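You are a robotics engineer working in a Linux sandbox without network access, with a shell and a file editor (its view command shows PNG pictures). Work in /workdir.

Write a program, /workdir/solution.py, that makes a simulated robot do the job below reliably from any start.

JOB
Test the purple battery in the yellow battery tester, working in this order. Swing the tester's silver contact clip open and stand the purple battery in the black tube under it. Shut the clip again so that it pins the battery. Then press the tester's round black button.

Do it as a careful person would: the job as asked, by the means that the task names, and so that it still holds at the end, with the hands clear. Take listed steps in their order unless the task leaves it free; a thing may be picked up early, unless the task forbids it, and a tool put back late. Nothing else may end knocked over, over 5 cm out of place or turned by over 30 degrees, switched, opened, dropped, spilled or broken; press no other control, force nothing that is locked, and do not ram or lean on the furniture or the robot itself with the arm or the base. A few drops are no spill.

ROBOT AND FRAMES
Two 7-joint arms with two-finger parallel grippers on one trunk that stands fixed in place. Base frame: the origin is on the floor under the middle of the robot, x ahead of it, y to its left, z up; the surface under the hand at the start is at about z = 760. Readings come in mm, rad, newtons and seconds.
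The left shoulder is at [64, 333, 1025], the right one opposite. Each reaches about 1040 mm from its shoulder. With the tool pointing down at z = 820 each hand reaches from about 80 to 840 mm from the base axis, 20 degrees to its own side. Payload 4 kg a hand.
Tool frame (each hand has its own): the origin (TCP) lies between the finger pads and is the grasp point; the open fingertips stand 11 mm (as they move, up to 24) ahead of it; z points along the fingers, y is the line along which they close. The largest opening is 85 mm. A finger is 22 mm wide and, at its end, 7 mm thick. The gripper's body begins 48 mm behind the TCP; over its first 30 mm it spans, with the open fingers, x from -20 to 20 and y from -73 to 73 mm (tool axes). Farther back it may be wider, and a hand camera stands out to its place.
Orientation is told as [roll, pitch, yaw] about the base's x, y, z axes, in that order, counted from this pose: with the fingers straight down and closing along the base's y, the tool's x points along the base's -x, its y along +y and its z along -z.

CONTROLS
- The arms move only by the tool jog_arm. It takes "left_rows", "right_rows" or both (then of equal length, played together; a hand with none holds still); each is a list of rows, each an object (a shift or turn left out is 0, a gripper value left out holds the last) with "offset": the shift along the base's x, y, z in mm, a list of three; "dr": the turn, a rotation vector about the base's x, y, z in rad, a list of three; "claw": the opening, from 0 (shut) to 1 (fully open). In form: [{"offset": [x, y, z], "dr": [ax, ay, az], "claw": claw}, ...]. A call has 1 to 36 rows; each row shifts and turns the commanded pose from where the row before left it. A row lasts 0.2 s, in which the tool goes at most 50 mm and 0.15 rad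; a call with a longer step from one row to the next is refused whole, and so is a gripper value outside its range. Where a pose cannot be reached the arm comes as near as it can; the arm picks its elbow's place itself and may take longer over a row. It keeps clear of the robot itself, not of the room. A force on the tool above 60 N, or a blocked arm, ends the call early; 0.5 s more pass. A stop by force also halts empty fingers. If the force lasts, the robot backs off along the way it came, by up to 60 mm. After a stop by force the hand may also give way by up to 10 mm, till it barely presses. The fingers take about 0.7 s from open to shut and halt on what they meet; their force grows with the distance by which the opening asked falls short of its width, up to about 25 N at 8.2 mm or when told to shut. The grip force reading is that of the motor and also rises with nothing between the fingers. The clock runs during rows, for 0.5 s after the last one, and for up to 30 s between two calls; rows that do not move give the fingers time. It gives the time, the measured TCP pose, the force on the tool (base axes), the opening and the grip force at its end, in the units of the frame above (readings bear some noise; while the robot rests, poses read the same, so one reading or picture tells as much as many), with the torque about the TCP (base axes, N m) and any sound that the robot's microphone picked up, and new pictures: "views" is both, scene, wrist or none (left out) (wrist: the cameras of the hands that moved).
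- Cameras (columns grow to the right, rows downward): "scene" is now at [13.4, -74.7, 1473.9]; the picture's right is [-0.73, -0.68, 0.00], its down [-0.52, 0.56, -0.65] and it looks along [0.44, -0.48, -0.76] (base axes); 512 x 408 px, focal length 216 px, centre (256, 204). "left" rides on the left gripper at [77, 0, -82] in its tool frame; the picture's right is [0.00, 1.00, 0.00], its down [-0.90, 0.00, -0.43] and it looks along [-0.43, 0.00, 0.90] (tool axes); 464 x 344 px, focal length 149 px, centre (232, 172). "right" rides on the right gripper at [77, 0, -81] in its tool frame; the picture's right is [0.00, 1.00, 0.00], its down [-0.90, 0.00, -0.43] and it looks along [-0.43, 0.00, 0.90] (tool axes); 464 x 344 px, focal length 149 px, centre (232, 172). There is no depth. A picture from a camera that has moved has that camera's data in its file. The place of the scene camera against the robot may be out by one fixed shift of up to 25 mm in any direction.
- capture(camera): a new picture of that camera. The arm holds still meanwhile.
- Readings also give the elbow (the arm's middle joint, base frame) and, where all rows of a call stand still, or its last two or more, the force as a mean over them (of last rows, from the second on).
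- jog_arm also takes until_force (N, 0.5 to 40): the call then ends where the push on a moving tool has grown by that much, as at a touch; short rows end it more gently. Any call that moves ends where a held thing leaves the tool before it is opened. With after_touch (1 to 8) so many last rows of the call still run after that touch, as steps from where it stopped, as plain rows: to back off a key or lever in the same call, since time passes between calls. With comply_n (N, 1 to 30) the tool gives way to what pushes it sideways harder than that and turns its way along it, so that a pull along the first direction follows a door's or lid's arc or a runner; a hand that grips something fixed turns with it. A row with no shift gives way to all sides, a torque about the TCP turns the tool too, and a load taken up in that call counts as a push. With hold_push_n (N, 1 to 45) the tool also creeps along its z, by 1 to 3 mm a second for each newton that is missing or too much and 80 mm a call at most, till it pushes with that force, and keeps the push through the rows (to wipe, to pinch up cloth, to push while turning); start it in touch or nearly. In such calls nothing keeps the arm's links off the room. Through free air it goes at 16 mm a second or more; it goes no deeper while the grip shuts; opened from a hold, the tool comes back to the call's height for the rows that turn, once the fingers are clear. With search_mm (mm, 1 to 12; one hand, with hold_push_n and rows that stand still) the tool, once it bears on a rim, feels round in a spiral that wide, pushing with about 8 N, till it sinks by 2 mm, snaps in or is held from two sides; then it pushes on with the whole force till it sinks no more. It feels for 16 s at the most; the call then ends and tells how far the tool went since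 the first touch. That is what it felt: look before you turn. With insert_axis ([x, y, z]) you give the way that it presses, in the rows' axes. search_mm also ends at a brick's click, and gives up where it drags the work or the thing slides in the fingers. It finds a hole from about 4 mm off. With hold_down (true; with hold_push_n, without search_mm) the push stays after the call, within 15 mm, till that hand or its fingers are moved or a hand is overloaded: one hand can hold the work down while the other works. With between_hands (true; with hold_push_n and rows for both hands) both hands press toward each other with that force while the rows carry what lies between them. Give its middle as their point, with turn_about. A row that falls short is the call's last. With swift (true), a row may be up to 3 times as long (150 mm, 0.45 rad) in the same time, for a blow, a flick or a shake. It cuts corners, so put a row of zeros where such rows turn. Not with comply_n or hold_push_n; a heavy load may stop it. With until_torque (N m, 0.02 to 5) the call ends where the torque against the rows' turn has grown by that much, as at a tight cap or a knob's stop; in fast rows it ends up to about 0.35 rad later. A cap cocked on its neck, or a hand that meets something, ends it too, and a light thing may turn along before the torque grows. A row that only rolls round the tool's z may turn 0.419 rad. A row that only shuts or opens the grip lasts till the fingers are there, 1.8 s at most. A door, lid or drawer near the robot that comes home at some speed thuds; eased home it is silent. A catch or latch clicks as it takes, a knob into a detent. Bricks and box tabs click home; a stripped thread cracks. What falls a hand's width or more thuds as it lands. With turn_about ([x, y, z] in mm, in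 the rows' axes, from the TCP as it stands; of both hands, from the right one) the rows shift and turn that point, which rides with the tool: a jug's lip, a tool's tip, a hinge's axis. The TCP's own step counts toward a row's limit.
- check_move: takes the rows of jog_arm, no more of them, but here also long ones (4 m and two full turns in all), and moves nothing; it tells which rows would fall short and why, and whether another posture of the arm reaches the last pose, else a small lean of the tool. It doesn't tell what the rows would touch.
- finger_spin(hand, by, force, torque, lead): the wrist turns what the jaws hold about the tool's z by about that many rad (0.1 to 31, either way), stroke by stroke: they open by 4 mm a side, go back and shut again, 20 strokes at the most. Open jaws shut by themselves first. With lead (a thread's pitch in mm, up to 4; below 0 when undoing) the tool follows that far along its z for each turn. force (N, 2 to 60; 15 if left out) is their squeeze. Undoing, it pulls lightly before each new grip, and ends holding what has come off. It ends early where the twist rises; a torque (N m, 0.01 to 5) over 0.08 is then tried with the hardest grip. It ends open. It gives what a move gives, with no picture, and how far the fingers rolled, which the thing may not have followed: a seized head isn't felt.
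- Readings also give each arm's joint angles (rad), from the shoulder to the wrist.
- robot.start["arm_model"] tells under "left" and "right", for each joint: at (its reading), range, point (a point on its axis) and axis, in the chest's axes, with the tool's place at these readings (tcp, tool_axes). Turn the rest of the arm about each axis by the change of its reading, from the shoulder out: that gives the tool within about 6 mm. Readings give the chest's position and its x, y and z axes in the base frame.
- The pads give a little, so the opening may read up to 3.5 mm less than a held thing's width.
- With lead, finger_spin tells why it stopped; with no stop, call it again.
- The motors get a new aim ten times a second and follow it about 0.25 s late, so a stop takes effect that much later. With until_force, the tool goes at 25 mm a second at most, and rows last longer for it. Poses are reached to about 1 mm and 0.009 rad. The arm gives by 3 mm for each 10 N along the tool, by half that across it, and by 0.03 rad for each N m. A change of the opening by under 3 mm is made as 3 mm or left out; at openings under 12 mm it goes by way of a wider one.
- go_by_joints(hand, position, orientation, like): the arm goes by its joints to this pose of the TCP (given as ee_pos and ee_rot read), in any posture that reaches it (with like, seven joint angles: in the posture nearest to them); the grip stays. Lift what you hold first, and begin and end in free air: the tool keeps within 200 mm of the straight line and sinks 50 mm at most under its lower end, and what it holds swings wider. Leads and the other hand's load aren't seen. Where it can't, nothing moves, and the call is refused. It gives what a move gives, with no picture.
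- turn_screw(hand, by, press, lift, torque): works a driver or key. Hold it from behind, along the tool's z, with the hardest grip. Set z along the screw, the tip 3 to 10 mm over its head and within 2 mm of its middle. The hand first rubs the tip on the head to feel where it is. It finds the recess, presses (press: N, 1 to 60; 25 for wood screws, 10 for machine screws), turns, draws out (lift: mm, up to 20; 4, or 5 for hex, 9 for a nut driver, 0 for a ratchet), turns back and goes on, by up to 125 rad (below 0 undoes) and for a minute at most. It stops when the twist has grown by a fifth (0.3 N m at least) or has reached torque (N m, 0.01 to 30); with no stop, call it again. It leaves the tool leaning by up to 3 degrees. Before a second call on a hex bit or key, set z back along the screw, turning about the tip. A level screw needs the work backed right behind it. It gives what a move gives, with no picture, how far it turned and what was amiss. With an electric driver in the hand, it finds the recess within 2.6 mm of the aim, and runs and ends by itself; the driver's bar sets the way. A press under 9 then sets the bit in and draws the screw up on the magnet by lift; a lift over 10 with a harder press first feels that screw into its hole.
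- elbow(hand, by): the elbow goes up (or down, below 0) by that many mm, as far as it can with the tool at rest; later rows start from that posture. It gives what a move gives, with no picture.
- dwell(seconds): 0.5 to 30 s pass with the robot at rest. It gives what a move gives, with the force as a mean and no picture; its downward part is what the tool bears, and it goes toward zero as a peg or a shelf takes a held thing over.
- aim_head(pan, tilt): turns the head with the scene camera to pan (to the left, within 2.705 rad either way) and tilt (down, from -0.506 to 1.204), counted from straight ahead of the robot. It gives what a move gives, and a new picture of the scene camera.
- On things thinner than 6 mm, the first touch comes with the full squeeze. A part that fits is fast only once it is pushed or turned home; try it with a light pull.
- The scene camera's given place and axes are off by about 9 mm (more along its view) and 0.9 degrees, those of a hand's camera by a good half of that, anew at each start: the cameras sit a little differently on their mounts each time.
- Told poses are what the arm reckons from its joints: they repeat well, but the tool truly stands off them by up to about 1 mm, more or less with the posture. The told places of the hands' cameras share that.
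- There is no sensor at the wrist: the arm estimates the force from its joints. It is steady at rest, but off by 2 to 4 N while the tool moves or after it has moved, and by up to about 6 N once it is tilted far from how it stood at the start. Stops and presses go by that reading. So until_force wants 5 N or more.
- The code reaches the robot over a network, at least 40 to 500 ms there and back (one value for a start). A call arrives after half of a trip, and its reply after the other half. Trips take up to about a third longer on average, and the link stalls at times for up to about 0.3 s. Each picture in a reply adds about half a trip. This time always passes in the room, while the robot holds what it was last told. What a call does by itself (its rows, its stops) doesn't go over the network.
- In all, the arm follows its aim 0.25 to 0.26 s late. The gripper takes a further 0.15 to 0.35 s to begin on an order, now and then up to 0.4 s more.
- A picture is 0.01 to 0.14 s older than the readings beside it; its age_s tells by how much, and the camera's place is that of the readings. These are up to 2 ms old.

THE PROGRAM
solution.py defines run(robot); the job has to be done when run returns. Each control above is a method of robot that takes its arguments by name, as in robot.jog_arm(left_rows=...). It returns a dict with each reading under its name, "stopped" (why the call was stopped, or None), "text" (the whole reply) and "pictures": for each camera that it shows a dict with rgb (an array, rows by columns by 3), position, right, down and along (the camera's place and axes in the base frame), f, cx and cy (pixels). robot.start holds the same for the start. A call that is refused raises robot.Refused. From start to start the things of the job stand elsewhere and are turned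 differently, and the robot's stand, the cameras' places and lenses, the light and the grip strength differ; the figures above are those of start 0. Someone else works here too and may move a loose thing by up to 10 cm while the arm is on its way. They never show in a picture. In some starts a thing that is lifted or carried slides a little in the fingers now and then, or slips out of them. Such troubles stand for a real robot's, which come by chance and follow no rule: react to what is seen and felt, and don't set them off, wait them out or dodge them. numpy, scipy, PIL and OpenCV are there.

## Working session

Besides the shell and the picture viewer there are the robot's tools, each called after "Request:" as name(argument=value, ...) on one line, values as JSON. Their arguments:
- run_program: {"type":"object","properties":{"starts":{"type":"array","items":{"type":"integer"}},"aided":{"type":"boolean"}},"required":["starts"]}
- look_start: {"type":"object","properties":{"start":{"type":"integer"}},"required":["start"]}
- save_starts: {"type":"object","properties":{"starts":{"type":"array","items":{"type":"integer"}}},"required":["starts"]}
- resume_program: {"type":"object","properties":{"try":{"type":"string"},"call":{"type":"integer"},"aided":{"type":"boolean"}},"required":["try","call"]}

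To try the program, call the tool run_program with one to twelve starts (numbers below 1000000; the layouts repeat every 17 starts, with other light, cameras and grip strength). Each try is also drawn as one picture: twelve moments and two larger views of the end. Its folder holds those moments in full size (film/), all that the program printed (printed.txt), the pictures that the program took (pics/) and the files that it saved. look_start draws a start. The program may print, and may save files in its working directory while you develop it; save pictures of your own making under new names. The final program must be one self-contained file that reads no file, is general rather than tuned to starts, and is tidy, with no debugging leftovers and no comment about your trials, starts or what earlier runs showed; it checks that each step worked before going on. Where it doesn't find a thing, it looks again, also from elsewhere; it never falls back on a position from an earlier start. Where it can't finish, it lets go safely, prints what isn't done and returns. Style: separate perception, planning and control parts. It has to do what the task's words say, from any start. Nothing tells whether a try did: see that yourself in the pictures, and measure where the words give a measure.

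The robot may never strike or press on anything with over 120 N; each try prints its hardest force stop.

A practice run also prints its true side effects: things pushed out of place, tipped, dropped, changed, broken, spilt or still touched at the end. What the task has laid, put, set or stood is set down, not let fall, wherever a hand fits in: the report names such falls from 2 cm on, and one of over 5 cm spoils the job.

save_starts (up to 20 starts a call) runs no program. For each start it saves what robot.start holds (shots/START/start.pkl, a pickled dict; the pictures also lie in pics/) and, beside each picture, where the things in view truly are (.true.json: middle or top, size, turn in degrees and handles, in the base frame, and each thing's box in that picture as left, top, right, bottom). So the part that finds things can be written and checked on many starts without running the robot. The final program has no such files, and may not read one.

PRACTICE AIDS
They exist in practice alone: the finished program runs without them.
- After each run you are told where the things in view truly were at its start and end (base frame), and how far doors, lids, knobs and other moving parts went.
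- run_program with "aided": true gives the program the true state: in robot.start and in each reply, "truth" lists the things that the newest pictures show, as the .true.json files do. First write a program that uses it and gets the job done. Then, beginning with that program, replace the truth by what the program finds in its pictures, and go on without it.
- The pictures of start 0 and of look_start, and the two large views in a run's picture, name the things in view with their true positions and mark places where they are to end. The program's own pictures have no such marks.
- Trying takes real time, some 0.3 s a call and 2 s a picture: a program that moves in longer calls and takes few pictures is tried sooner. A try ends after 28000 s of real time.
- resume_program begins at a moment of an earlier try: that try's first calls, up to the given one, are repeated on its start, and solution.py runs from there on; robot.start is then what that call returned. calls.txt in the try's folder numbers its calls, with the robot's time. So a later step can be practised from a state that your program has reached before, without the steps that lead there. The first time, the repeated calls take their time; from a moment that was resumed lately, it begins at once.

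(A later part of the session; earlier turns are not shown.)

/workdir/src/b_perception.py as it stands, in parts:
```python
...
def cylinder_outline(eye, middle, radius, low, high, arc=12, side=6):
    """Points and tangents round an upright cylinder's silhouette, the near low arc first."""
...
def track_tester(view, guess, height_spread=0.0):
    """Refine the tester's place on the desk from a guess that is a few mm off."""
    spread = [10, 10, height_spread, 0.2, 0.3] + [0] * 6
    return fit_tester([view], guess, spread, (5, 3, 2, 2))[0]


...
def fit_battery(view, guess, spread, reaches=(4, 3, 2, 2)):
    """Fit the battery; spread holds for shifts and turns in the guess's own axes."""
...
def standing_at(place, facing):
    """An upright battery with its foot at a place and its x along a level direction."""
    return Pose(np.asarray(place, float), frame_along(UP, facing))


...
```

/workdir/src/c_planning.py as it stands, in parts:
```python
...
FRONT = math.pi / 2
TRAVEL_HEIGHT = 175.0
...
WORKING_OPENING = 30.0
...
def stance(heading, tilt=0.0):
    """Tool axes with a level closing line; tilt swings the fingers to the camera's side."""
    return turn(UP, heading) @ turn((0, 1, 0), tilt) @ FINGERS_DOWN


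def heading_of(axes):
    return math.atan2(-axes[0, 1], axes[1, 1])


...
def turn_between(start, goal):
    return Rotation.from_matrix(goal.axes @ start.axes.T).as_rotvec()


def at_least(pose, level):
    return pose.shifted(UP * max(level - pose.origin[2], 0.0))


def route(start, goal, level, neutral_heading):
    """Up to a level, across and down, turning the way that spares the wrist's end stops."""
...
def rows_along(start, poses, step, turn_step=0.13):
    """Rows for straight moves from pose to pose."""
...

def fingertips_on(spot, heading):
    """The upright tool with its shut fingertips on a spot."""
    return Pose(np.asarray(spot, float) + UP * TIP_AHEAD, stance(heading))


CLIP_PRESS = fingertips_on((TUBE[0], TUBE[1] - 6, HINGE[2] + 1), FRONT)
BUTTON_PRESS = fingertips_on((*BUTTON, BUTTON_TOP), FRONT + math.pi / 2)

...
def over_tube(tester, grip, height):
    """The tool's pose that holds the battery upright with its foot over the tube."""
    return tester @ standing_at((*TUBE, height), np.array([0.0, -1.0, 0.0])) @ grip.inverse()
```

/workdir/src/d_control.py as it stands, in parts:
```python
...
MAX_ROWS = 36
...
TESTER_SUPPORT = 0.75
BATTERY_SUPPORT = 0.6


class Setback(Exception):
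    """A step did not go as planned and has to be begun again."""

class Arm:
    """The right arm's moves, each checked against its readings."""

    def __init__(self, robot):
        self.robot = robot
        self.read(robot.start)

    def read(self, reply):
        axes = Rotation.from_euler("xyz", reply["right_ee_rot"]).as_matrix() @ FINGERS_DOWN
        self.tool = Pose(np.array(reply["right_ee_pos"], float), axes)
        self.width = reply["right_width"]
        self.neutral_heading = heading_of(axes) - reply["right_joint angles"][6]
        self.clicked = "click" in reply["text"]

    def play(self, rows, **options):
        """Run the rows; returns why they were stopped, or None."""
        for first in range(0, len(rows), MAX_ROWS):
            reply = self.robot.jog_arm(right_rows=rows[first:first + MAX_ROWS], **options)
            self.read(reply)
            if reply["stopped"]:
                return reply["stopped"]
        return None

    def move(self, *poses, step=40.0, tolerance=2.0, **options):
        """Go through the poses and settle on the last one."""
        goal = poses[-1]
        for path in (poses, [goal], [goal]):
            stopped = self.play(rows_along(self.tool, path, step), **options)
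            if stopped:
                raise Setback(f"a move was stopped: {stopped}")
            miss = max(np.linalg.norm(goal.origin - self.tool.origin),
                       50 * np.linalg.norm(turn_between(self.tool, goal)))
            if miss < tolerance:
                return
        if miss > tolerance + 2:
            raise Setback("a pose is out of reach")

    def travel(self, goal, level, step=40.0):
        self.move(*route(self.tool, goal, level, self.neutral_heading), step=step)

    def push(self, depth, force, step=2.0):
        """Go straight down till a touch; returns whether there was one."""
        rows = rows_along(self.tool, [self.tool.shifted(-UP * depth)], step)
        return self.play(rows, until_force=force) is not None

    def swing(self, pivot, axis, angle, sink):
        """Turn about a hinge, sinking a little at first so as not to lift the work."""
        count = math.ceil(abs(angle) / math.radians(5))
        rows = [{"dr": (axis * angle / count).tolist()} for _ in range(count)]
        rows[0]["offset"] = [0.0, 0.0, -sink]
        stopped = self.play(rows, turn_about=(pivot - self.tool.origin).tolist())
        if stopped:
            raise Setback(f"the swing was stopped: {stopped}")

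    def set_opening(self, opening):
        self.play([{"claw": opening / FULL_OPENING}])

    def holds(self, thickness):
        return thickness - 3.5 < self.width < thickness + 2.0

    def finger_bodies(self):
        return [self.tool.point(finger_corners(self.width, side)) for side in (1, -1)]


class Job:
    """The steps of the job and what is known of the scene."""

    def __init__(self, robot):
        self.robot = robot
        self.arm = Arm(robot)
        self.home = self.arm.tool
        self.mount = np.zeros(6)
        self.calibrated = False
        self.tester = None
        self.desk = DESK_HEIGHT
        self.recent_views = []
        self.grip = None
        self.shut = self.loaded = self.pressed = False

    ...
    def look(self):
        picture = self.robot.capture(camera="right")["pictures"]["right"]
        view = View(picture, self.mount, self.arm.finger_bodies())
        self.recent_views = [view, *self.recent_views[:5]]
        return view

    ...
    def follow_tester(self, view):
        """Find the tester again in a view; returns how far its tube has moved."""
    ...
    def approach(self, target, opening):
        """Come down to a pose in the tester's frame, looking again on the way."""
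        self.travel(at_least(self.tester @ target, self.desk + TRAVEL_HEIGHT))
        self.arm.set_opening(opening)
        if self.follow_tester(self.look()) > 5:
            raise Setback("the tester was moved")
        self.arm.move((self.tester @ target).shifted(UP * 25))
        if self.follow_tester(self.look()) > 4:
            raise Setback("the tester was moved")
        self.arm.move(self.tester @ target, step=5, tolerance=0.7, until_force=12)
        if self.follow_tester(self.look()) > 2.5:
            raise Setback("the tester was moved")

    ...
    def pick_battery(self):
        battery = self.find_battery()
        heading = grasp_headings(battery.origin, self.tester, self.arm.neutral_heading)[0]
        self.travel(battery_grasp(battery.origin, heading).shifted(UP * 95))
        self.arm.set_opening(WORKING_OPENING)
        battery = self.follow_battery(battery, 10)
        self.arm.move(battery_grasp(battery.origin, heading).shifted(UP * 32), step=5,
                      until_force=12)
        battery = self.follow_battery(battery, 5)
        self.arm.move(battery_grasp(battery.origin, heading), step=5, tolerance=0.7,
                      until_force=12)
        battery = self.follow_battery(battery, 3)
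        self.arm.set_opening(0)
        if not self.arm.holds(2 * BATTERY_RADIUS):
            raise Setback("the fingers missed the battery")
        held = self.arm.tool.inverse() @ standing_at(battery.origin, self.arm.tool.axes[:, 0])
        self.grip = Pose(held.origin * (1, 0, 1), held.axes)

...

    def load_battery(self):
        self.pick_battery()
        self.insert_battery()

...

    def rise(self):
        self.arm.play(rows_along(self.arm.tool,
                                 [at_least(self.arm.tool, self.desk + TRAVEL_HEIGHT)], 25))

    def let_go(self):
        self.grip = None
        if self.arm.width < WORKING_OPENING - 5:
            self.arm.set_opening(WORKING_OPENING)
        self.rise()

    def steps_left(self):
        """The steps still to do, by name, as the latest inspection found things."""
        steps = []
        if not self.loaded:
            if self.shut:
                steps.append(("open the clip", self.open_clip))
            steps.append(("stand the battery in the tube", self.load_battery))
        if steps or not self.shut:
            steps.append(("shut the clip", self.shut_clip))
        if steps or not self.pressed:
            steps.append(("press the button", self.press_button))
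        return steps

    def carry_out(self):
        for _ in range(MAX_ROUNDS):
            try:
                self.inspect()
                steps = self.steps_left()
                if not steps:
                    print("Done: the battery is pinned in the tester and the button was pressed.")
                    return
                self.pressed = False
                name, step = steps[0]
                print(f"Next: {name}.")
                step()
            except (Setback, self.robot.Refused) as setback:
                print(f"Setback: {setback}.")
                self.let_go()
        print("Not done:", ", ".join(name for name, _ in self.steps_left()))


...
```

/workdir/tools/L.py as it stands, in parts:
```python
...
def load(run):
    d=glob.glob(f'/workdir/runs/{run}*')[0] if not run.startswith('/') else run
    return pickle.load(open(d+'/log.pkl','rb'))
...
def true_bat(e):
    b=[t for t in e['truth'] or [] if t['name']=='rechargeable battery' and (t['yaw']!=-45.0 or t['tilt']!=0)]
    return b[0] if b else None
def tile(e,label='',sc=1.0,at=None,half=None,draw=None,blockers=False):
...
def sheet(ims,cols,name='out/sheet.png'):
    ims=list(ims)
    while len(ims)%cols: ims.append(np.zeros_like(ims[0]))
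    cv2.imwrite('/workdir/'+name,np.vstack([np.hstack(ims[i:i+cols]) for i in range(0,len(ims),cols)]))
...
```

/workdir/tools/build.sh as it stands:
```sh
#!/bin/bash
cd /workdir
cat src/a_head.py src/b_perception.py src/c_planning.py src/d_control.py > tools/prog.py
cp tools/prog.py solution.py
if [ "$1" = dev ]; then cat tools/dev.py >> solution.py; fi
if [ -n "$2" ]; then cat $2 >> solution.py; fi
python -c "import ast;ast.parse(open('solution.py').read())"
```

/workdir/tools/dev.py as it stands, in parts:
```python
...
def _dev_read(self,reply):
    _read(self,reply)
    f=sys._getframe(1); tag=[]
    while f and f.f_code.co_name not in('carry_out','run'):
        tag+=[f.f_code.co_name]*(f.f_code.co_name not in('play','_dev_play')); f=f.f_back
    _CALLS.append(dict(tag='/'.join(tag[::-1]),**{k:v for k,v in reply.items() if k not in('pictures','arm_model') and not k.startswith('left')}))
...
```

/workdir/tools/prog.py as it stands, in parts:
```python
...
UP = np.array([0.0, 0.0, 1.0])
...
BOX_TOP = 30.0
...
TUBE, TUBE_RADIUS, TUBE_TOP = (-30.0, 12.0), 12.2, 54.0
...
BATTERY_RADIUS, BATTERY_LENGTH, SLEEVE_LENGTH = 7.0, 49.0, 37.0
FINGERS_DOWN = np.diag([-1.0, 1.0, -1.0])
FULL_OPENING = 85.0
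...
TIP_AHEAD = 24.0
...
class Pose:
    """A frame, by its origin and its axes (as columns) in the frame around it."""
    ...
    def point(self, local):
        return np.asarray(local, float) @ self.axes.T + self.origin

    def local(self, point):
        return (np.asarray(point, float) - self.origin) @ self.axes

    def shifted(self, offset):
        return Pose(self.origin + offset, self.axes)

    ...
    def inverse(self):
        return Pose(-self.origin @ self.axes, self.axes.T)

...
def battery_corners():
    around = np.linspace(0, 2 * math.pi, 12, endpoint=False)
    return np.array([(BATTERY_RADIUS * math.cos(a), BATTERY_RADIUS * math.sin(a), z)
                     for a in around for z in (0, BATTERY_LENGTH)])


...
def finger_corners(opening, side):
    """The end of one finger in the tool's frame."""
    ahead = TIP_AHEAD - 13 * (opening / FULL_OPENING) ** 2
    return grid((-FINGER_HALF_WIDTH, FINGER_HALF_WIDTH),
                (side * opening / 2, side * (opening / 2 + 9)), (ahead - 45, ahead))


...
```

```bash
cd /workdir && python - <<'E'
p='src/c_planning.py'; s=open(p).read()
s=s.replace("BUTTON_TOP), FRONT + math.pi / 2)","BUTTON_TOP), FRONT)")
s=s.replace('''def fingertips_on(spot, heading):
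    """The upright tool with its shut fingertips on a spot."""
    return Pose(np.asarray(spot, float) + UP * TIP_AHEAD, stance(heading))
''','''def fingertips_on(spot):
    """The upright tool with its shut fingertips on a spot of the tester."""
    return Pose(np.asarray(spot, float) + UP * TIP_AHEAD, stance(FRONT))
''').replace("HINGE[2] + 1), FRONT)","HINGE[2] + 1))").replace("BUTTON_TOP), FRONT)","BUTTON_TOP))")
open(p,'w').write(s)

p='src/d_control.py'; s=open(p).read()
a=s.index('class Arm'); b=s.index('class Job')
s=s[:a]+'''class Arm:
    """The right arm's moves, each checked against its readings."""

    def __init__(self, robot):
        self.robot = robot
        self.read(robot.start)
        self.aim = self.tool

    def read(self, reply):
        axes = Rotation.from_euler("xyz", reply["right_ee_rot"]).as_matrix() @ FINGERS_DOWN
        self.tool = Pose(np.array(reply["right_ee_pos"], float), axes)
        self.width = reply["right_width"]
        self.neutral_heading = heading_of(axes) - reply["right_joint angles"][6]
        self.clicked = "click" in reply["text"]

    def play(self, rows, **options):
        """Run the rows; returns why they were stopped, or None."""
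        for first in range(0, len(rows), MAX_ROWS):
            reply = self.robot.jog_arm(right_rows=rows[first:first + MAX_ROWS], **options)
            self.read(reply)
            self.aim = self.tool
            if reply["stopped"]:
                return reply["stopped"]
        return None

    def move(self, *poses, step=40.0, **options):
        """Go through the poses. Rows count from the last aim, which readings only bear out."""
        goal = poses[-1]
        for path in (poses, [goal]):
            stopped = self.play(rows_along(self.aim, path, step), **options)
            if stopped:
                raise Setback(f"a move was stopped: {stopped}")
            miss = self.tool.origin - goal.origin
            if np.linalg.norm(miss) < 2.5 and np.linalg.norm(turn_between(self.tool, goal)) < 0.04:
                self.aim = Pose(goal.origin + 0.3 * miss, self.tool.axes)
                return
        raise Setback("a pose is out of reach")

    def travel(self, goal, level, step=40.0):
        self.move(*route(self.aim, goal, level, self.neutral_heading), step=step)

    def rise(self, level):
        self.play(rows_along(self.aim, [at_least(self.aim, level)], 25))

    def push(self, depth, force, step=2.0):
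        """Go straight down till a touch; returns whether there was one."""
        rows = rows_along(self.aim, [self.aim.shifted(-UP * depth)], step)
        return self.play(rows, until_force=force) is not None

    def swing(self, pivot, axis, angle, sink):
        """Turn about a hinge, sinking a little at first so as not to lift the work."""
        count = math.ceil(abs(angle) / math.radians(5))
        rows = [{"dr": (axis * angle / count).tolist()} for _ in range(count)]
        rows[0]["offset"] = [0.0, 0.0, -sink]
        stopped = self.play(rows, turn_about=(pivot - self.aim.origin).tolist())
        if stopped:
            raise Setback(f"the swing was stopped: {stopped}")

    def set_opening(self, opening):
        self.read(self.robot.jog_arm(right_rows=[{"claw": opening / FULL_OPENING}]))

    def holds(self, thickness):
        return thickness - 3.5 < self.width < thickness + 2.0

    def finger_bodies(self):
        return [self.tool.point(finger_corners(self.width, side)) for side in (1, -1)]


'''+s[b:]
s=s.replace("step=5, tolerance=0.7, until_force=12","step=5, until_force=12").replace('''step=5, tolerance=0.7,
                      until_force=12)''','''step=5, until_force=12)''')
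s=s.replace("        self.grip = None\n        self.shut","        self.taken_from = self.first_grip = self.grip = None\n        self.shut")
a=s.index('        held = self.arm.tool.inverse()'); b=s.index('    def load_battery')
s=s[:a]+'''        self.taken_from = standing_at(battery.origin, self.arm.tool.axes[:, 0])
        held = self.arm.tool.inverse() @ self.taken_from
        self.first_grip = self.grip = Pose(held.origin * (1, 0, 1), held.axes)

    def follow_grip(self, view):
        """See how the battery now sits between the fingers."""
        if not self.arm.holds(2 * BATTERY_RADIUS):
            raise Setback("the battery slipped out")
        sighting = fit_battery(view, self.arm.tool @ self.first_grip, (0.7, 0.7, 4, 0, 0.02, 0))
        if sighting.support < HELD_SUPPORT:
            raise Setback("the battery cannot be made out in the hand")
        self.grip = self.arm.tool.inverse() @ sighting.pose
        view.blockers.append(sighting.pose.point(battery_corners()))

    def line_up(self, height):
        """Look, and bring the battery's foot to a height over the tube's middle."""
        view = self.look()
        self.follow_grip(view)
        if self.follow_tester(view) > 4:
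            self.travel(over_tube(self.tester, self.grip, 122), step=25)
            return False
        self.arm.move(over_tube(self.tester, self.grip, height), step=10)
        return True

    def insert_battery(self):
        self.travel(over_tube(self.tester, self.grip, 122), step=25)
        for _ in range(8):
            if not all(self.line_up(TUBE_TOP + gap) for gap in (15, 5, 3)):
                continue
            touched = self.arm.push(TUBE_TOP + 8 - BOX_TOP, 7)
            foot = self.tester.local(self.arm.tool.point(self.grip.origin))
            if touched and foot[2] < BOX_TOP + 8:
                self.let_go()
                return
            print("The battery met the rim.")
            self.arm.move(self.arm.aim.shifted(UP * (TUBE_TOP + 15 - foot[2])), step=10)
        raise Setback("the battery does not go into the tube")

    def put_battery_back(self):
        self.travel((self.taken_from @ self.grip.inverse()).shifted(UP * 15), step=15)
        self.arm.push(25, 7)

'''+s[b:]
a=s.index('    def rise(self):\n        self.arm.play'); b=s.index('    def steps_left')
s=s[:a]+'''    def rise(self):
        self.arm.rise(self.desk + TRAVEL_HEIGHT)

    def let_go(self):
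        self.grip = None
        if self.arm.width < WORKING_OPENING - 5:
            self.arm.set_opening(WORKING_OPENING)
        self.rise()

    def withdraw(self):
        """After a setback: set down what is held and get the hand clear."""
        if self.grip is not None and self.arm.holds(2 * BATTERY_RADIUS):
            try:
                self.put_battery_back()
            except Setback:
                self.arm.push(self.arm.tool.origin[2] - self.desk, 7, step=5)
        self.let_go()

'''+s[b:]
s=s.replace('''{setback}.")
                self.let_go()''','''{setback}.")
                self.withdraw()''')
s=s.replace("BATTERY_SUPPORT = 0.6\n","BATTERY_SUPPORT = 0.6\nHELD_SUPPORT = 0.45\n")
open(p,'w').write(s)
p='tools/dev.py'; s=open(p).read()
s=s.replace("f.f_code.co_name not in('carry_out','run')","f.f_code.co_name not in('carry_out','run')")
open(p,'w').write(s)
E
tools/build.sh dev
```

```text
(no output)
```

Request:
run_program(starts=[1,2,3,4,6,7], aided=true)

```text
start 1: the program ran to its end; ended at 138 s after 94 calls; force stops 0; side effects: none; picture: runs/011_start1/film.png
truly, at the start (base frame, mm): tester contact clip middle [448.0, -584.0, 840.0], turned to -0.0 degrees (shut 0.0, open 100.0); rechargeable battery middle [415.0, -394.0, 785.0], turned -111.0 degrees; tester well top [449.0, -583.0, 790.0], turned -45.0 degrees; test button middle [483.0, -627.0, 791.0], slid to -0.0 (shut 0.0, open 2.0); battery tester middle [462.0, -613.0, 799.0], turned -45.0 degrees; rechargeable battery middle [278.0, -627.0, 785.0], turned -45.0 degrees; rechargeable battery middle [767.0, -279.0, 785.0], turned -45.0 degrees; rechargeable battery middle [799.0, -247.0, 785.0], turned -45.0 degrees; blunt pencil middle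 [654.0, -443.0, 764.0], turned -135.0 degrees; blunt pencil middle [667.0, -456.0, 764.0], turned -135.0 degrees; blunt pencil middle [680.0, -469.0, 764.0], turned -135.0 degrees; blunt pencil middle [692.0, -481.0, 764.0], turned -135.0 degrees; play button middle [548.0, -760.0, 803.0], slid to -0.0 (shut 0.0, open 2.0); erase button middle [521.0, -787.0, 803.0], slid to -0.0 (shut 0.0, open 2.0); answering machine middle [580.0, -763.0, 781.0], turned -135.0 degrees; stapler arm middle [242.0, -778.0, 801.0], turned to -0.0 degrees (shut 0.0, open 9.0)
truly, at the end (base frame, mm): tester contact clip middle [446.0, -585.0, 841.0], turned to 3.8 degrees (shut 0.0, open 100.0); rechargeable battery middle [447.0, -584.0, 815.0], turned -104.0 degrees; tester well top [447.0, -584.0, 790.0], turned -42.0 degrees; test button middle [483.0, -626.0, 791.0], slid to -0.0 (shut 0.0, open 2.0); battery tester middle [461.0, -613.0, 799.0], turned -42.0 degrees; play button middle [548.0, -760.0, 803.0], slid to -0.0 (shut 0.0, open 2.0); rechargeable battery middle [278.0, -627.0, 785.0], turned -45.0 degrees; erase button middle [521.0, -787.0, 803.0], slid to -0.0 (shut 0.0, open 2.0); answering machine middle [580.0, -763.0, 781.0], turned -135.0 degrees; blunt pencil middle [654.0, -443.0, 764.0], turned -135.0 degrees; blunt pencil middle [667.0, -456.0, 764.0], turned -135.0 degrees; blunt pencil middle [680.0, -469.0, 764.0], turned -135.0 degrees; blunt pencil middle [692.0, -481.0, 764.0], turned -135.0 degrees; desk calendar middle [517.0, -983.0, 825.0], turned -145.0 degrees; rechargeable battery middle [767.0, -279.0, 785.0], turned -45.0 degrees; rechargeable battery middle [799.0, -247.0, 785.0], turned -45.0 degrees
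truly, parts that move: tester contact clip turns from 0 (shut) to 100 (open) degrees: -0 at the start, -0 to 100 on the way, 3.8 at the end; test button slides from 0 (shut) to 2 (open) mm: -0 at the start, -0 to 1.7 on the way, -0 at the end; play button slides from 0 (shut) to 2 (open) mm: -0 at the start, -0 to -0 on the way, -0 at the end; erase button slides from 0 (shut) to 2 (open) mm: -0 at the start, -0 to -0 on the way, -0 at the end; stapler arm turns from 0 (shut) to 9 (open) degrees: -0 at the start, -0 to -0 on the way, -0 at the end; shavings drawer slides from 0 (shut) to 50 (open) mm: 0 at the start, 0 to 0 on the way, 0 at the end; coins drawer slides from 0 (shut) to 125 (open) mm: 0 at the start, 0 to 0 on the way, 0 at the end; fuses drawer slides from 0 (shut) to 125 (open) mm: 0 at the start, 0 to 0 on the way, 0 at the end
Next: open the clip.
Next: stand the battery in the tube.
Next: shut the clip.
Next: press the button.
Done: the battery is pinned in the tester and the button was pressed.

start 2: the program ran to its end; ended at 127 s after 94 calls; force stops 0; side effects: none; picture: runs/011_start2/film.png
truly, at the start (base frame, mm): tester contact clip middle [487.0, -475.0, 840.0], turned to -0.0 degrees (shut 0.0, open 100.0); rechargeable battery middle [535.0, -325.0, 785.0], turned 63.0 degrees; tester well top [488.0, -474.0, 790.0], turned -45.0 degrees; test button middle [522.0, -518.0, 791.0], slid to -0.0 (shut 0.0, open 2.0); battery tester middle [501.0, -503.0, 799.0], turned -45.0 degrees; rechargeable battery middle [317.0, -518.0, 785.0], turned -45.0 degrees; play button middle [513.0, -725.0, 803.0], slid to -0.0 (shut 0.0, open 2.0); blunt pencil middle [619.0, -408.0, 764.0], turned -135.0 degrees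; erase button middle [486.0, -752.0, 803.0], slid to -0.0 (shut 0.0, open 2.0); blunt pencil middle [631.0, -421.0, 764.0], turned -135.0 degrees; blunt pencil middle [644.0, -433.0, 764.0], turned -135.0 degrees; blunt pencil middle [657.0, -446.0, 764.0], turned -135.0 degrees; answering machine middle [544.0, -728.0, 781.0], turned -135.0 degrees; fuses drawer middle [740.0, -763.0, 1099.0], slid to 0.0 (shut 0.0, open 125.0); coins drawer middle [646.0, -857.0, 1099.0], slid to 0.0 (shut 0.0, open 125.0); keys drawer middle [834.0, -669.0, 1099.0], slid to 0.0 (shut 0.0, open 125.0)
truly, at the end (base frame, mm): tester contact clip middle [486.0, -475.0, 841.0], turned to 3.9 degrees (shut 0.0, open 100.0); rechargeable battery middle [487.0, -474.0, 815.0], turned 61.0 degrees; tester well top [487.0, -474.0, 790.0], turned -44.0 degrees; test button middle [522.0, -517.0, 791.0], slid to -0.0 (shut 0.0, open 2.0); battery tester middle [500.0, -503.0, 799.0], turned -44.0 degrees; rechargeable battery middle [317.0, -518.0, 785.0], turned -45.0 degrees; play button middle [513.0, -725.0, 803.0], slid to -0.0 (shut 0.0, open 2.0); blunt pencil middle [619.0, -408.0, 764.0], turned -135.0 degrees; blunt pencil middle [631.0, -421.0, 764.0], turned -135.0 degrees; blunt pencil middle [644.0, -433.0, 764.0], turned -135.0 degrees; blunt pencil middle [657.0, -446.0, 764.0], turned -135.0 degrees; answering machine middle [544.0, -728.0, 781.0], turned -135.0 degrees; shavings drawer middle [794.0, -441.0, 776.0], slid to 0.0 (shut 0.0, open 50.0); electric pencil sharpener middle [813.0, -460.0, 810.0], turned -135.0 degrees; rechargeable battery middle [732.0, -244.0, 785.0], turned -45.0 degrees; fuses drawer middle [740.0, -763.0, 1099.0], slid to 0.0 (shut 0.0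, open 125.0)
truly, parts that move: tester contact clip turns from 0 (shut) to 100 (open) degrees: -0 at the start, -0 to 100 on the way, 3.9 at the end; test button slides from 0 (shut) to 2 (open) mm: -0 at the start, -0 to 2.1 on the way, -0 at the end; play button slides from 0 (shut) to 2 (open) mm: -0 at the start, -0 to -0 on the way, -0 at the end; erase button slides from 0 (shut) to 2 (open) mm: -0 at the start, -0 to -0 on the way, -0 at the end; fuses drawer slides from 0 (shut) to 125 (open) mm: 0 at the start, 0 to 0 on the way, 0 at the end; coins drawer slides from 0 (shut) to 125 (open) mm: 0 at the start, 0 to 0 on the way, 0 at the end; keys drawer slides from 0 (shut) to 125 (open) mm: 0 at the start, 0 to 0 on the way, 0 at the end; shavings drawer slides from 0 (shut) to 50 (open) mm: 0 at the start, 0 to 0 on the way, 0 at the end
Next: open the clip.
Next: stand the battery in the tube.
Next: shut the clip.
Next: press the button.
Done: the battery is pinned in the tester and the button was pressed.

start 3: the program ran to its end; ended at 142 s after 94 calls; force stops 0; side effects: none; picture: runs/011_start3/film.png
truly, at the start (base frame, mm): tester contact clip middle [509.0, -524.0, 840.0], turned to -0.0 degrees (shut 0.0, open 100.0); rechargeable battery middle [448.0, -577.0, 785.0], turned 139.0 degrees; tester well top [510.0, -523.0, 790.0], turned -45.0 degrees; test button middle [544.0, -566.0, 791.0], slid to -0.0 (shut 0.0, open 2.0); rechargeable battery middle [339.0, -566.0, 785.0], turned -45.0 degrees; battery tester middle [523.0, -552.0, 799.0], turned -45.0 degrees; play button middle [548.0, -760.0, 803.0], slid to -0.0 (shut 0.0, open 2.0); erase button middle [521.0, -787.0, 803.0], slid to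 -0.0 (shut 0.0, open 2.0); stapler arm middle [242.0, -778.0, 801.0], turned to -0.0 degrees (shut 0.0, open 9.0); answering machine middle [580.0, -764.0, 781.0], turned -135.0 degrees; stapler middle [240.0, -778.0, 776.0], turned -25.0 degrees; coins drawer middle [681.0, -892.0, 1099.0], slid to 0.0 (shut 0.0, open 125.0); buttons drawer middle [587.0, -986.0, 1099.0], slid to 0.0 (shut 0.0, open 125.0); fuses drawer middle [775.0, -798.0, 1099.0], slid to 0.0 (shut 0.0, open 125.0); blunt pencil middle [654.0, -443.0, 764.0], turned -135.0 degrees; blunt pencil middle [667.0, -456.0, 764.0], turned -135.0 degrees
truly, at the end (base frame, mm): tester contact clip middle [510.0, -524.0, 841.0], turned to 3.8 degrees (shut 0.0, open 100.0); rechargeable battery middle [512.0, -524.0, 815.0], turned 141.0 degrees; tester well top [511.0, -523.0, 790.0], turned -43.0 degrees; test button middle [546.0, -566.0, 791.0], slid to -0.0 (shut 0.0, open 2.0); battery tester middle [525.0, -552.0, 799.0], turned -43.0 degrees; rechargeable battery middle [339.0, -566.0, 785.0], turned -45.0 degrees; play button middle [548.0, -760.0, 803.0], slid to -0.0 (shut 0.0, open 2.0); answering machine middle [580.0, -764.0, 781.0], turned -135.0 degrees; blunt pencil middle [654.0, -443.0, 764.0], turned -135.0 degrees; blunt pencil middle [667.0, -456.0, 764.0], turned -135.0 degrees; blunt pencil middle [680.0, -469.0, 764.0], turned -135.0 degrees; blunt pencil middle [692.0, -482.0, 764.0], turned -135.0 degrees; shavings drawer middle [830.0, -476.0, 776.0], slid to 0.0 (shut 0.0, open 50.0); electric pencil sharpener middle [849.0, -495.0, 810.0], turned -135.0 degrees; fuses drawer middle [775.0, -798.0, 1099.0], slid to 0.0 (shut 0.0, open 125.0); coins drawer middle [681.0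, -892.0, 1099.0], slid to 0.0 (shut 0.0, open 125.0)
truly, parts that move: tester contact clip turns from 0 (shut) to 100 (open) degrees: -0 at the start, -0 to 100 on the way, 3.8 at the end; test button slides from 0 (shut) to 2 (open) mm: -0 at the start, -0 to 1.2 on the way, -0 at the end; play button slides from 0 (shut) to 2 (open) mm: -0 at the start, -0 to -0 on the way, -0 at the end; erase button slides from 0 (shut) to 2 (open) mm: -0 at the start, -0 to -0 on the way, -0 at the end; stapler arm turns from 0 (shut) to 9 (open) degrees: -0 at the start, -0 to -0 on the way, -0 at the end; coins drawer slides from 0 (shut) to 125 (open) mm: 0 at the start, 0 to 0 on the way, 0 at the end; buttons drawer slides from 0 (shut) to 125 (open) mm: 0 at the start, 0 to 0 on the way, 0 at the end; fuses drawer slides from 0 (shut) to 125 (open) mm: 0 at the start, 0 to 0 on the way, 0 at the end
Next: open the clip.
Next: stand the battery in the tube.
Next: shut the clip.
Next: press the button.
Done: the battery is pinned in the tester and the button was pressed.

start 4: the program ran to its end; ended at 152 s after 94 calls; force stops 0; side effects: none; picture: runs/011_start4/film.png
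truly, at the start (base frame, mm): tester contact clip middle [420.0, -490.0, 840.0], turned to -0.0 degrees (shut 0.0, open 100.0); rechargeable battery middle [508.0, -419.0, 785.0], turned 158.0 degrees; tester well top [421.0, -489.0, 790.0], turned -45.0 degrees; test button middle [455.0, -533.0, 791.0], slid to -0.0 (shut 0.0, open 2.0); battery tester middle [434.0, -519.0, 799.0], turned -45.0 degrees; rechargeable battery middle [250.0, -533.0, 785.0], turned -45.0 degrees; play button middle [548.0, -760.0, 803.0], slid to -0.0 (shut 0.0, open 2.0); erase button middle [521.0, -787.0, 803.0], slid to -0.0 (shut 0.0, open 2.0); stapler arm middle [242.0, -778.0, 801.0], turned to -0.0 degrees (shut 0.0, open 9.0); stapler middle [240.0, -778.0, 776.0], turned -25.0 degrees; answering machine middle [580.0, -764.0, 781.0], turned -135.0 degrees; coins drawer middle [681.0, -892.0, 1099.0], slid to 0.0 (shut 0.0, open 125.0); blunt pencil middle [654.0, -443.0, 764.0], turned -135.0 degrees; blunt pencil middle [667.0, -456.0, 764.0], turned -135.0 degrees; blunt pencil middle [680.0, -469.0, 764.0], turned -135.0 degrees; buttons drawer middle [587.0, -986.0, 1099.0], slid to 0.0 (shut 0.0, open 125.0)
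truly, at the end (base frame, mm): tester contact clip middle [419.0, -490.0, 841.0], turned to 3.8 degrees (shut 0.0, open 100.0); rechargeable battery middle [421.0, -489.0, 815.0], turned 83.0 degrees; tester well top [420.0, -489.0, 790.0], turned -45.0 degrees; test button middle [454.0, -532.0, 791.0], slid to -0.0 (shut 0.0, open 2.0); battery tester middle [433.0, -518.0, 799.0], turned -45.0 degrees; rechargeable battery middle [250.0, -533.0, 785.0], turned -45.0 degrees; blunt pencil middle [654.0, -443.0, 764.0], turned -135.0 degrees; blunt pencil middle [667.0, -456.0, 764.0], turned -135.0 degrees; answering machine middle [580.0, -764.0, 781.0], turned -135.0 degrees; blunt pencil middle [680.0, -469.0, 764.0], turned -135.0 degrees; stapler middle [240.0, -778.0, 776.0], turned -25.0 degrees; blunt pencil middle [692.0, -482.0, 764.0], turned -135.0 degrees; shavings drawer middle [830.0, -476.0, 776.0], slid to 0.0 (shut 0.0, open 50.0)
truly, parts that move: tester contact clip turns from 0 (shut) to 100 (open) degrees: -0 at the start, -0 to 100 on the way, 3.8 at the end; test button slides from 0 (shut) to 2 (open) mm: -0 at the start, -0 to 2 on the way, -0 at the end; play button slides from 0 (shut) to 2 (open) mm: -0 at the start, -0 to -0 on the way, -0 at the end; erase button slides from 0 (shut) to 2 (open) mm: -0 at the start, -0 to -0 on the way, -0 at the end; stapler arm turns from 0 (shut) to 9 (open) degrees: -0 at the start, -0 to -0 on the way, -0 at the end; coins drawer slides from 0 (shut) to 125 (open) mm: 0 at the start, 0 to 0 on the way, 0 at the end; buttons drawer slides from 0 (shut) to 125 (open) mm: 0 at the start, 0 to 0 on the way, 0 at the end; shavings drawer slides from 0 (shut) to 50 (open) mm: 0 at the start, 0 to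 0 on the way, 0 at the end
Next: open the clip.
Next: stand the battery in the tube.
Next: shut the clip.
Next: press the button.
Done: the battery is pinned in the tester and the button was pressed.

start 6: the program ran to its end; ended at 129 s after 94 calls; force stops 0; side effects: none; picture: runs/011_start6/film.png
truly, at the start (base frame, mm): tester contact clip middle [506.0, -526.0, 840.0], turned to -0.0 degrees (shut 0.0, open 100.0); rechargeable battery middle [496.0, -314.0, 785.0], turned -76.0 degrees; tester well top [507.0, -525.0, 790.0], turned -45.0 degrees; test button middle [541.0, -569.0, 791.0], slid to -0.0 (shut 0.0, open 2.0); rechargeable battery middle [336.0, -569.0, 785.0], turned -45.0 degrees; battery tester middle [520.0, -555.0, 799.0], turned -45.0 degrees; rechargeable battery middle [767.0, -279.0, 785.0], turned -45.0 degrees; rechargeable battery middle [799.0, -247.0, 785.0], turned -45.0 degrees; play button middle [548.0, -760.0, 803.0], slid to -0.0 (shut 0.0, open 2.0); erase button middle [521.0, -787.0, 803.0], slid to -0.0 (shut 0.0, open 2.0); stapler arm middle [242.0, -778.0, 801.0], turned to -0.0 degrees (shut 0.0, open 9.0); answering machine middle [580.0, -764.0, 781.0], turned -135.0 degrees; stapler middle [240.0, -778.0, 776.0], turned -25.0 degrees; blunt pencil middle [654.0, -443.0, 764.0], turned -135.0 degrees; blunt pencil middle [667.0, -456.0, 764.0], turned -135.0 degrees
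truly, at the end (base frame, mm): tester contact clip middle [508.0, -527.0, 841.0], turned to 3.8 degrees (shut 0.0, open 100.0); rechargeable battery middle [509.0, -526.0, 815.0], turned -72.0 degrees; tester well top [509.0, -526.0, 790.0], turned -43.0 degrees; test button middle [544.0, -568.0, 791.0], slid to -0.0 (shut 0.0, open 2.0); battery tester middle [523.0, -555.0, 799.0], turned -43.0 degrees; rechargeable battery middle [336.0, -569.0, 785.0], turned -45.0 degrees; play button middle [548.0, -760.0, 803.0], slid to -0.0 (shut 0.0, open 2.0); answering machine middle [580.0, -764.0, 781.0], turned -135.0 degrees; blunt pencil middle [654.0, -443.0, 764.0], turned -135.0 degrees; blunt pencil middle [667.0, -456.0, 764.0], turned -135.0 degrees; blunt pencil middle [680.0, -469.0, 764.0], turned -135.0 degrees; blunt pencil middle [692.0, -482.0, 764.0], turned -135.0 degrees; shavings drawer middle [830.0, -476.0, 776.0], slid to 0.0 (shut 0.0, open 50.0); electric pencil sharpener middle [849.0, -495.0, 810.0], turned -135.0 degrees; rechargeable battery middle [767.0, -279.0, 785.0], turned -45.0 degrees; rechargeable battery middle [799.0, -247.0, 785.0], turned -45.0 degrees
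truly, parts that move: tester contact clip turns from 0 (shut) to 100 (open) degrees: -0 at the start, -0 to 100 on the way, 3.8 at the end; test button slides from 0 (shut) to 2 (open) mm: -0 at the start, -0 to 1.2 on the way, -0 at the end; play button slides from 0 (shut) to 2 (open) mm: -0 at the start, -0 to -0 on the way, -0 at the end; erase button slides from 0 (shut) to 2 (open) mm: -0 at the start, -0 to -0 on the way, -0 at the end; stapler arm turns from 0 (shut) to 9 (open) degrees: -0 at the start, -0 to -0 on the way, -0 at the end; shavings drawer slides from 0 (shut) to 50 (open) mm: 0 at the start, 0 to 0 on the way, 0 at the end; fuses drawer slides from 0 (shut) to 125 (open) mm: 0 at the start, 0 to 0 on the way, 0 at the end
Next: open the clip.
Next: stand the battery in the tube.
Next: shut the clip.
Next: press the button.
Done: the battery is pinned in the tester and the button was pressed.

start 7: the program ran to its end; ended at 144 s after 94 calls; force stops 0; side effects: none; picture: runs/011_start7/film.png
truly, at the start (base frame, mm): tester contact clip middle [387.0, -574.0, 840.0], turned to -0.0 degrees (shut 0.0, open 100.0); rechargeable battery middle [255.0, -501.0, 785.0], turned -171.0 degrees; tester well top [388.0, -573.0, 790.0], turned -45.0 degrees; test button middle [422.0, -617.0, 791.0], slid to -0.0 (shut 0.0, open 2.0); rechargeable battery middle [217.0, -617.0, 785.0], turned -45.0 degrees; battery tester middle [401.0, -603.0, 799.0], turned -45.0 degrees; rechargeable battery middle [697.0, -279.0, 785.0], turned -45.0 degrees
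truly, at the end (base frame, mm): tester contact clip middle [388.0, -574.0, 841.0], turned to 3.9 degrees (shut 0.0, open 100.0); rechargeable battery middle [390.0, -575.0, 815.0], turned -170.0 degrees; tester well top [389.0, -573.0, 790.0], turned -45.0 degrees; test button middle [423.0, -617.0, 791.0], slid to -0.0 (shut 0.0, open 2.0); battery tester middle [402.0, -603.0, 799.0], turned -45.0 degrees; rechargeable battery middle [217.0, -617.0, 785.0], turned -45.0 degrees; play button middle [478.0, -760.0, 803.0], slid to -0.0 (shut 0.0, open 2.0); erase button middle [451.0, -787.0, 803.0], slid to -0.0 (shut 0.0, open 2.0); answering machine middle [509.0, -763.0, 781.0], turned -135.0 degrees; stapler middle [170.0, -778.0, 776.0], turned -25.0 degrees; blunt pencil middle [584.0, -443.0, 764.0], turned -135.0 degrees; blunt pencil middle [596.0, -456.0, 764.0], turned -135.0 degrees; blunt pencil middle [609.0, -469.0, 764.0], turned -135.0 degrees; blunt pencil middle [622.0, -481.0, 764.0], turned -135.0 degrees; desk calendar middle [446.0, -983.0, 825.0], turned -145.0 degrees; answering machine cord middle [631.0, -881.0, 786.0]
truly, parts that move: tester contact clip turns from 0 (shut) to 100 (open) degrees: -0 at the start, -0 to 100 on the way, 3.9 at the end; test button slides from 0 (shut) to 2 (open) mm: -0 at the start, -0 to 2.2 on the way, -0 at the end; play button slides from 0 (shut) to 2 (open) mm: -0 at the start, -0 to -0 on the way, -0 at the end; erase button slides from 0 (shut) to 2 (open) mm: -0 at the start, -0 to -0 on the way, -0 at the end; stapler arm turns from 0 (shut) to 9 (open) degrees: -0 at the start, -0 to -0 on the way, -0 at the end; shavings drawer slides from 0 (shut) to 50 (open) mm: 0 at the start, 0 to 0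 on the way, 0 at the end
Next: open the clip.
Next: stand the battery in the tube.
Next: shut the clip.
Next: press the button.
Done: the battery is pinned in the tester and the button was pressed.
```

```bash
cd /workdir && export OMP_NUM_THREADS=1 OPENBLAS_NUM_THREADS=1 && cat > tools/an.py <<'E'
import sys;sys.path.insert(0,'/workdir/tools')
from L import *
for d in sorted(sum((glob.glob(f'/workdir/runs/{a}*') for a in sys.argv[1:]),[])):
    L,C=load(d); desk=L[-1]['desk']; out=[f'{d.split("/")[-1]} desk {desk:.1f}']
    for c in C:
        if c['tag'].endswith('push') or c['tag'].endswith('swing'):
            out.append(f"{c['tag'].split('/')[-2][:6]} z{c['right_ee_pos'][2]-desk:.1f} F{c['right_ft_force'][2]:.0f}{'C' if 'click' in c['text'] else ''}")
    print(' | '.join(out))
    sup={}
    for e in L:
        t=e['tag']; v=view(e)
        if e['tester'] and ('approach' in t or 'look_at' in t or 'line_up' in t):
            if e['grip']:
                f=fit_battery(v,Pose(*e['tool'])@Pose(*g0),(.7,.7,4,0,.02,0)) if 'g0' in dir() and g0 else None
            s=track_tester(v,Pose(*e['tester'])); k=t.split('/')[0][:4]
            sup.setdefault(k,[]).append(s.support)
    print('    sup',{k:round(float(min(v)),2) for k,v in sup.items()})
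E
python tools/an.py 011; python - <<'E'
import sys;sys.path.insert(0,'tools')
from L import *
L,C=load('011_start3')
for c in C[-12:-5]: print(c['tag'],c['clock'],c['right_ee_pos'],c['right_ft_force'],len(c.get('rows',[])),c['stopped'],[x for x in c['text'].split('\n') if 'heard' in x])
print(C[-8]['text'])
E
```

```text
011_start1 desk 761.1 | swing_ z108.0 F3 | insert z87.1 F2 | swing_ z103.1 F0 | seat_c z104.6 F2 | press_ z55.0 F3C
    sup {'insp': 0.94, 'open': 0.97, 'load': 0.98, 'shut': 0.89, 'pres': 0.92}
011_start2 desk 760.7 | swing_ z106.8 F5 | insert z83.5 F0 | swing_ z102.5 F-4 | seat_c z105.6 F0 | press_ z55.6 F2C
    sup {'insp': 0.93, 'open': 0.97, 'load': 0.97, 'shut': 0.82, 'pres': 0.96}
011_start3 desk 761.2 | swing_ z107.3 F4 | insert z83.3 F1 | swing_ z102.1 F-3 | seat_c z105.2 F2 | press_ z56.1 F3C
    sup {'insp': 0.92, 'open': 0.96, 'load': 0.97, 'shut': 0.84, 'pres': 0.96}
011_start4 desk 760.6 | swing_ z107.1 F5 | insert z82.9 F2 | swing_ z104.1 F-1 | seat_c z105.1 F3 | press_ z55.3 F3C
    sup {'insp': 0.91, 'open': 0.96, 'load': 0.96, 'shut': 0.89, 'pres': 0.92}
011_start6 desk 760.5 | swing_ z107.2 F-1 | insert z83.2 F-1 | swing_ z103.0 F3 | seat_c z105.6 F1 | press_ z56.6 F2C
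    sup {'insp': 0.89, 'open': 0.97, 'load': 0.97, 'shut': 0.88, 'pres': 0.97}
011_start7 desk 759.5 | swing_ z108.0 F2 | insert z83.2 F2 | swing_ z103.7 F0 | seat_c z105.8 F1 | press_ z55.7 F2C
    sup {'insp': 0.97, 'open': 0.96, 'load': 0.97, 'shut': 0.86, 'pres': 0.93}
press_button/seat_clip/approach/move 117.9 [506.7, -527.4, 874.8] [0.6, -0.2, 0.1] 5 None []
press_button/seat_clip/push 120.7 [506.6, -527.6, 866.4] [-0.1, -0.7, 2.5] 7 stopped in row 7 (right hand): the force on the tool changed by as much as was asked; the commanded pose now lies on the row's line, as far along as the tool got []
press_button/seat_clip/rise/rise 122.1 [506.7, -527.5, 936.0] [0.3, 0.1, -0.2] 3 None []
press_button/approach/travel/travel/move 123.5 [547.1, -566.0, 936.2] [1.0, -0.3, 0.5] 3 None []
press_button/approach/set_opening 124.4 [546.9, -565.6, 936.5] [0.9, -0.3, 0.5] 0 None []
press_button/approach/move 126.2 [546.2, -565.6, 849.5] [0.3, 0.3, 0.9] 3 None []
press_button/approach/move 128.3 [545.9, -566.3, 825.1] [1.1, -1.0, 0.9] 5 None []
clock: 124.4
left_ee_pos: [376.3, -5.1, 1028.2]
left_ee_rot: [0.0, 0.0, 0.0]
left_ft_force: [0.8, -0.7, -0.5]
left_mean force: [0.85, -0.45, -0.43]
left_ft_torque: [0.11, 0.08, -0.04]
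left_width: 85.2
left_finger_force: 0.1
left_joint angles: [0.536, 0.415, -0.417, 1.428, 0.169, 1.333, 2.18]
left_elbow: [207.0, 249.0, 1411.0]
right_ee_pos: [546.9, -565.6, 936.5]
right_ee_rot: [0.002, -0.002, 0.829]
right_ft_force: [0.9, -0.3, 0.5]
right_mean force: [0.87, -0.29, 0.54]
right_ft_torque: [0.08, 0.07, 0.15]
right_width: 0.0
right_finger_force: 27.3
right_joint angles: [-0.44, 0.635, 0.026, 1.319, -0.019, 1.19, -1.845]
right_elbow: [284.0, -440.9, 1363.1]
right joints allow a turn about the tool's z of: [1.92, -5.585]
chest position: [-0.0, -0.0, 1024.8]
chest axes: [[1.0, 0.0, 0.0], [0.0, 1.0, 0.0], [0.0, 0.0, 1.0]]
head pan, tilt: [-1.019, 0.932]
```

```bash
cd /workdir && export OMP_NUM_THREADS=1 OPENBLAS_NUM_THREADS=1 && python - <<'E'
import sys;sys.path.insert(0,'tools')
from L import *
ims=[]
for n in (1,2,3,4,6,7):
    L,C=load(f'011_start{n}'); g0=None
    for i,e in enumerate(L):
        if 'line_up' in e['tag']:
            g0=g0 or e['grip']; tool=Pose(*e['tool']); v=view(e); b=true_bat(e)
            f=fit_battery(v,tool@Pose(*g0),(.7,.7,4,0,.02,0)); g=tool.inverse()@f.pose
            v.blockers.append(f.pose.point(battery_corners()))
            T=track_tester(v,Pose(*e['tester'])).pose
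            w=[t for t in e['truth'] if t['name']=='tester well'][0]
            wc=np.array(w.get('top',w.get('centre')))
            print(n,i,'g0',g0[0],'fit',g.origin,g.axes[:,2],round(f.support,2),'true',tool.local(np.array(b['centre'])-[0,0,25]),b['tilt'],'| rel est',(f.pose.origin-T.point((*TUBE,0)))[:2],'true',(np.array(b['centre'])-wc)[:2])
            if n==1:
                p,_=cylinder_outline(f.pose.local(v.camera.origin),(0,0),7,0,49)
                ims.append(tile(e,str(i),6,tool.point([0,0,38]),37,f.pose.point(p)))
sheet(ims,3)
E
```

```text
1 16 g0 [ 0.36  0.   53.5 ] fit [ 0.44  1.44 57.68] [-0.01 -0.   -1.  ] 0.84 true [-0.    0.14 57.4 ] 0 | rel est [-1.17  0.67] true [-1.  0.]
1 17 g0 [ 0.36  0.   53.5 ] fit [ 0.53  1.3  56.59] [-0. -0. -1.] 0.67 true [-0.72 -0.47 57.71] 1 | rel est [0.18 0.09] true [1. 0.]
1 18 g0 [ 0.36  0.   53.5 ] fit [ 0.64  0.93 56.8 ] [-0.01 -0.   -1.  ] 0.55 true [-0.31  0.1  57.2 ] 1 | rel est [0.05 0.72] true [0. 1.]
2 16 g0 [ 0.04 -0.   53.68] fit [ 0.12  0.4  53.66] [-0.01 -0.   -1.  ] 0.96 true [ 0.46  0.09 53.9 ] 1 | rel est [-0.04  0.3 ] true [0. 0.]
2 17 g0 [ 0.04 -0.   53.68] fit [ 0.23  0.31 53.85] [-0.01 -0.   -1.  ] 0.77 true [ 0.88 -0.53 54.3 ] 1 | rel est [-0.31 -0.06] true [ 0. -1.]
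2 18 g0 [ 0.04 -0.   53.68] fit [ 0.39 -0.08 53.97] [-0.02 -0.   -1.  ] 0.71 true [ 1.09 -0.45 54.39] 1 | rel est [-0.24 -0.17] true [ 0. -1.]
3 16 g0 [ 0.07  0.   53.39] fit [ 0.02  0.52 53.17] [-0.01  0.   -1.  ] 0.88 true [-0.45  0.69 54.5 ] 0 | rel est [-1.2  -0.25] true [-1.  0.]
3 17 g0 [ 0.07  0.   53.39] fit [ 0.31  0.23 53.44] [-0.02  0.   -1.  ] 0.79 true [-0.04 -0.46 54.  ] 0 | rel est [-0.88  1.05] true [0. 0.]
3 18 g0 [ 0.07  0.   53.39] fit [ 0.23  0.32 52.87] [-0.02  0.   -1.  ] 0.71 true [-0.27  0.05 54.42] 1 | rel est [-0.65 -0.23] true [ 0. -1.]
4 16 g0 [ 0.27  0.   53.14] fit [ 0.08  0.55 53.41] [-0.   -0.01 -1.  ] 0.88 true [-1.35 -0.43 53.91] 1 | rel est [0.51 0.74] true [1. 2.]
4 17 g0 [ 0.27  0.   53.14] fit [ 0.11  0.73 52.87] [ 0.   -0.01 -1.  ] 0.68 true [-0.42 -0.05 53.  ] 1 | rel est [-0.39  0.18] true [-1.  1.]
4 18 g0 [ 0.27  0.   53.14] fit [ 0.    0.74 52.52] [ 0.01 -0.01 -1.  ] 0.61 true [-0.21 -0.35 53.1 ] 1 | rel est [ 0.81 -0.25] true [0. 0.]
6 16 g0 [-0.16  0.   53.17] fit [-0.1   0.49 52.58] [-0.   -0.01 -1.  ] 0.96 true [ 1.37  0.71 52.99] 0 | rel est [ 0.02 -0.3 ] true [-1. -2.]
6 17 g0 [-0.16  0.   53.17] fit [ 0.1   0.6  52.81] [-0.01 -0.01 -1.  ] 0.8 true [ 0.96  0.38 53.  ] 0 | rel est [-0.85 -0.95] true [-1. -2.]
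6 18 g0 [-0.16  0.   53.17] fit [ 0.24  0.13 53.64] [-0.01 -0.01 -1.  ] 0.68 true [ 1.24  0.61 53.69] 1 | rel est [ 0.84 -0.27] true [ 0. -1.]
7 16 g0 [-0.43 -0.   53.6 ] fit [-0.17  0.24 54.15] [-0.02 -0.   -1.  ] 0.96 true [ 0.82  0.59 52.  ] 1 | rel est [-0.65 -0.09] true [-1.  0.]
7 17 g0 [-0.43 -0.   53.6 ] fit [-0.2   0.47 53.13] [-0.02 -0.   -1.  ] 0.75 true [ 0.24 -0.24 52.  ] 1 | rel est [-0.42  0.28] true [0. 0.]
7 18 g0 [-0.43 -0.   53.6 ] fit [-0.22  1.12 52.97] [-0.02 -0.   -1.  ] 0.62 true [ 1.05  0.03 51.59] 1 | rel est [-0.2  -0.03] true [ 0. -1.]
```

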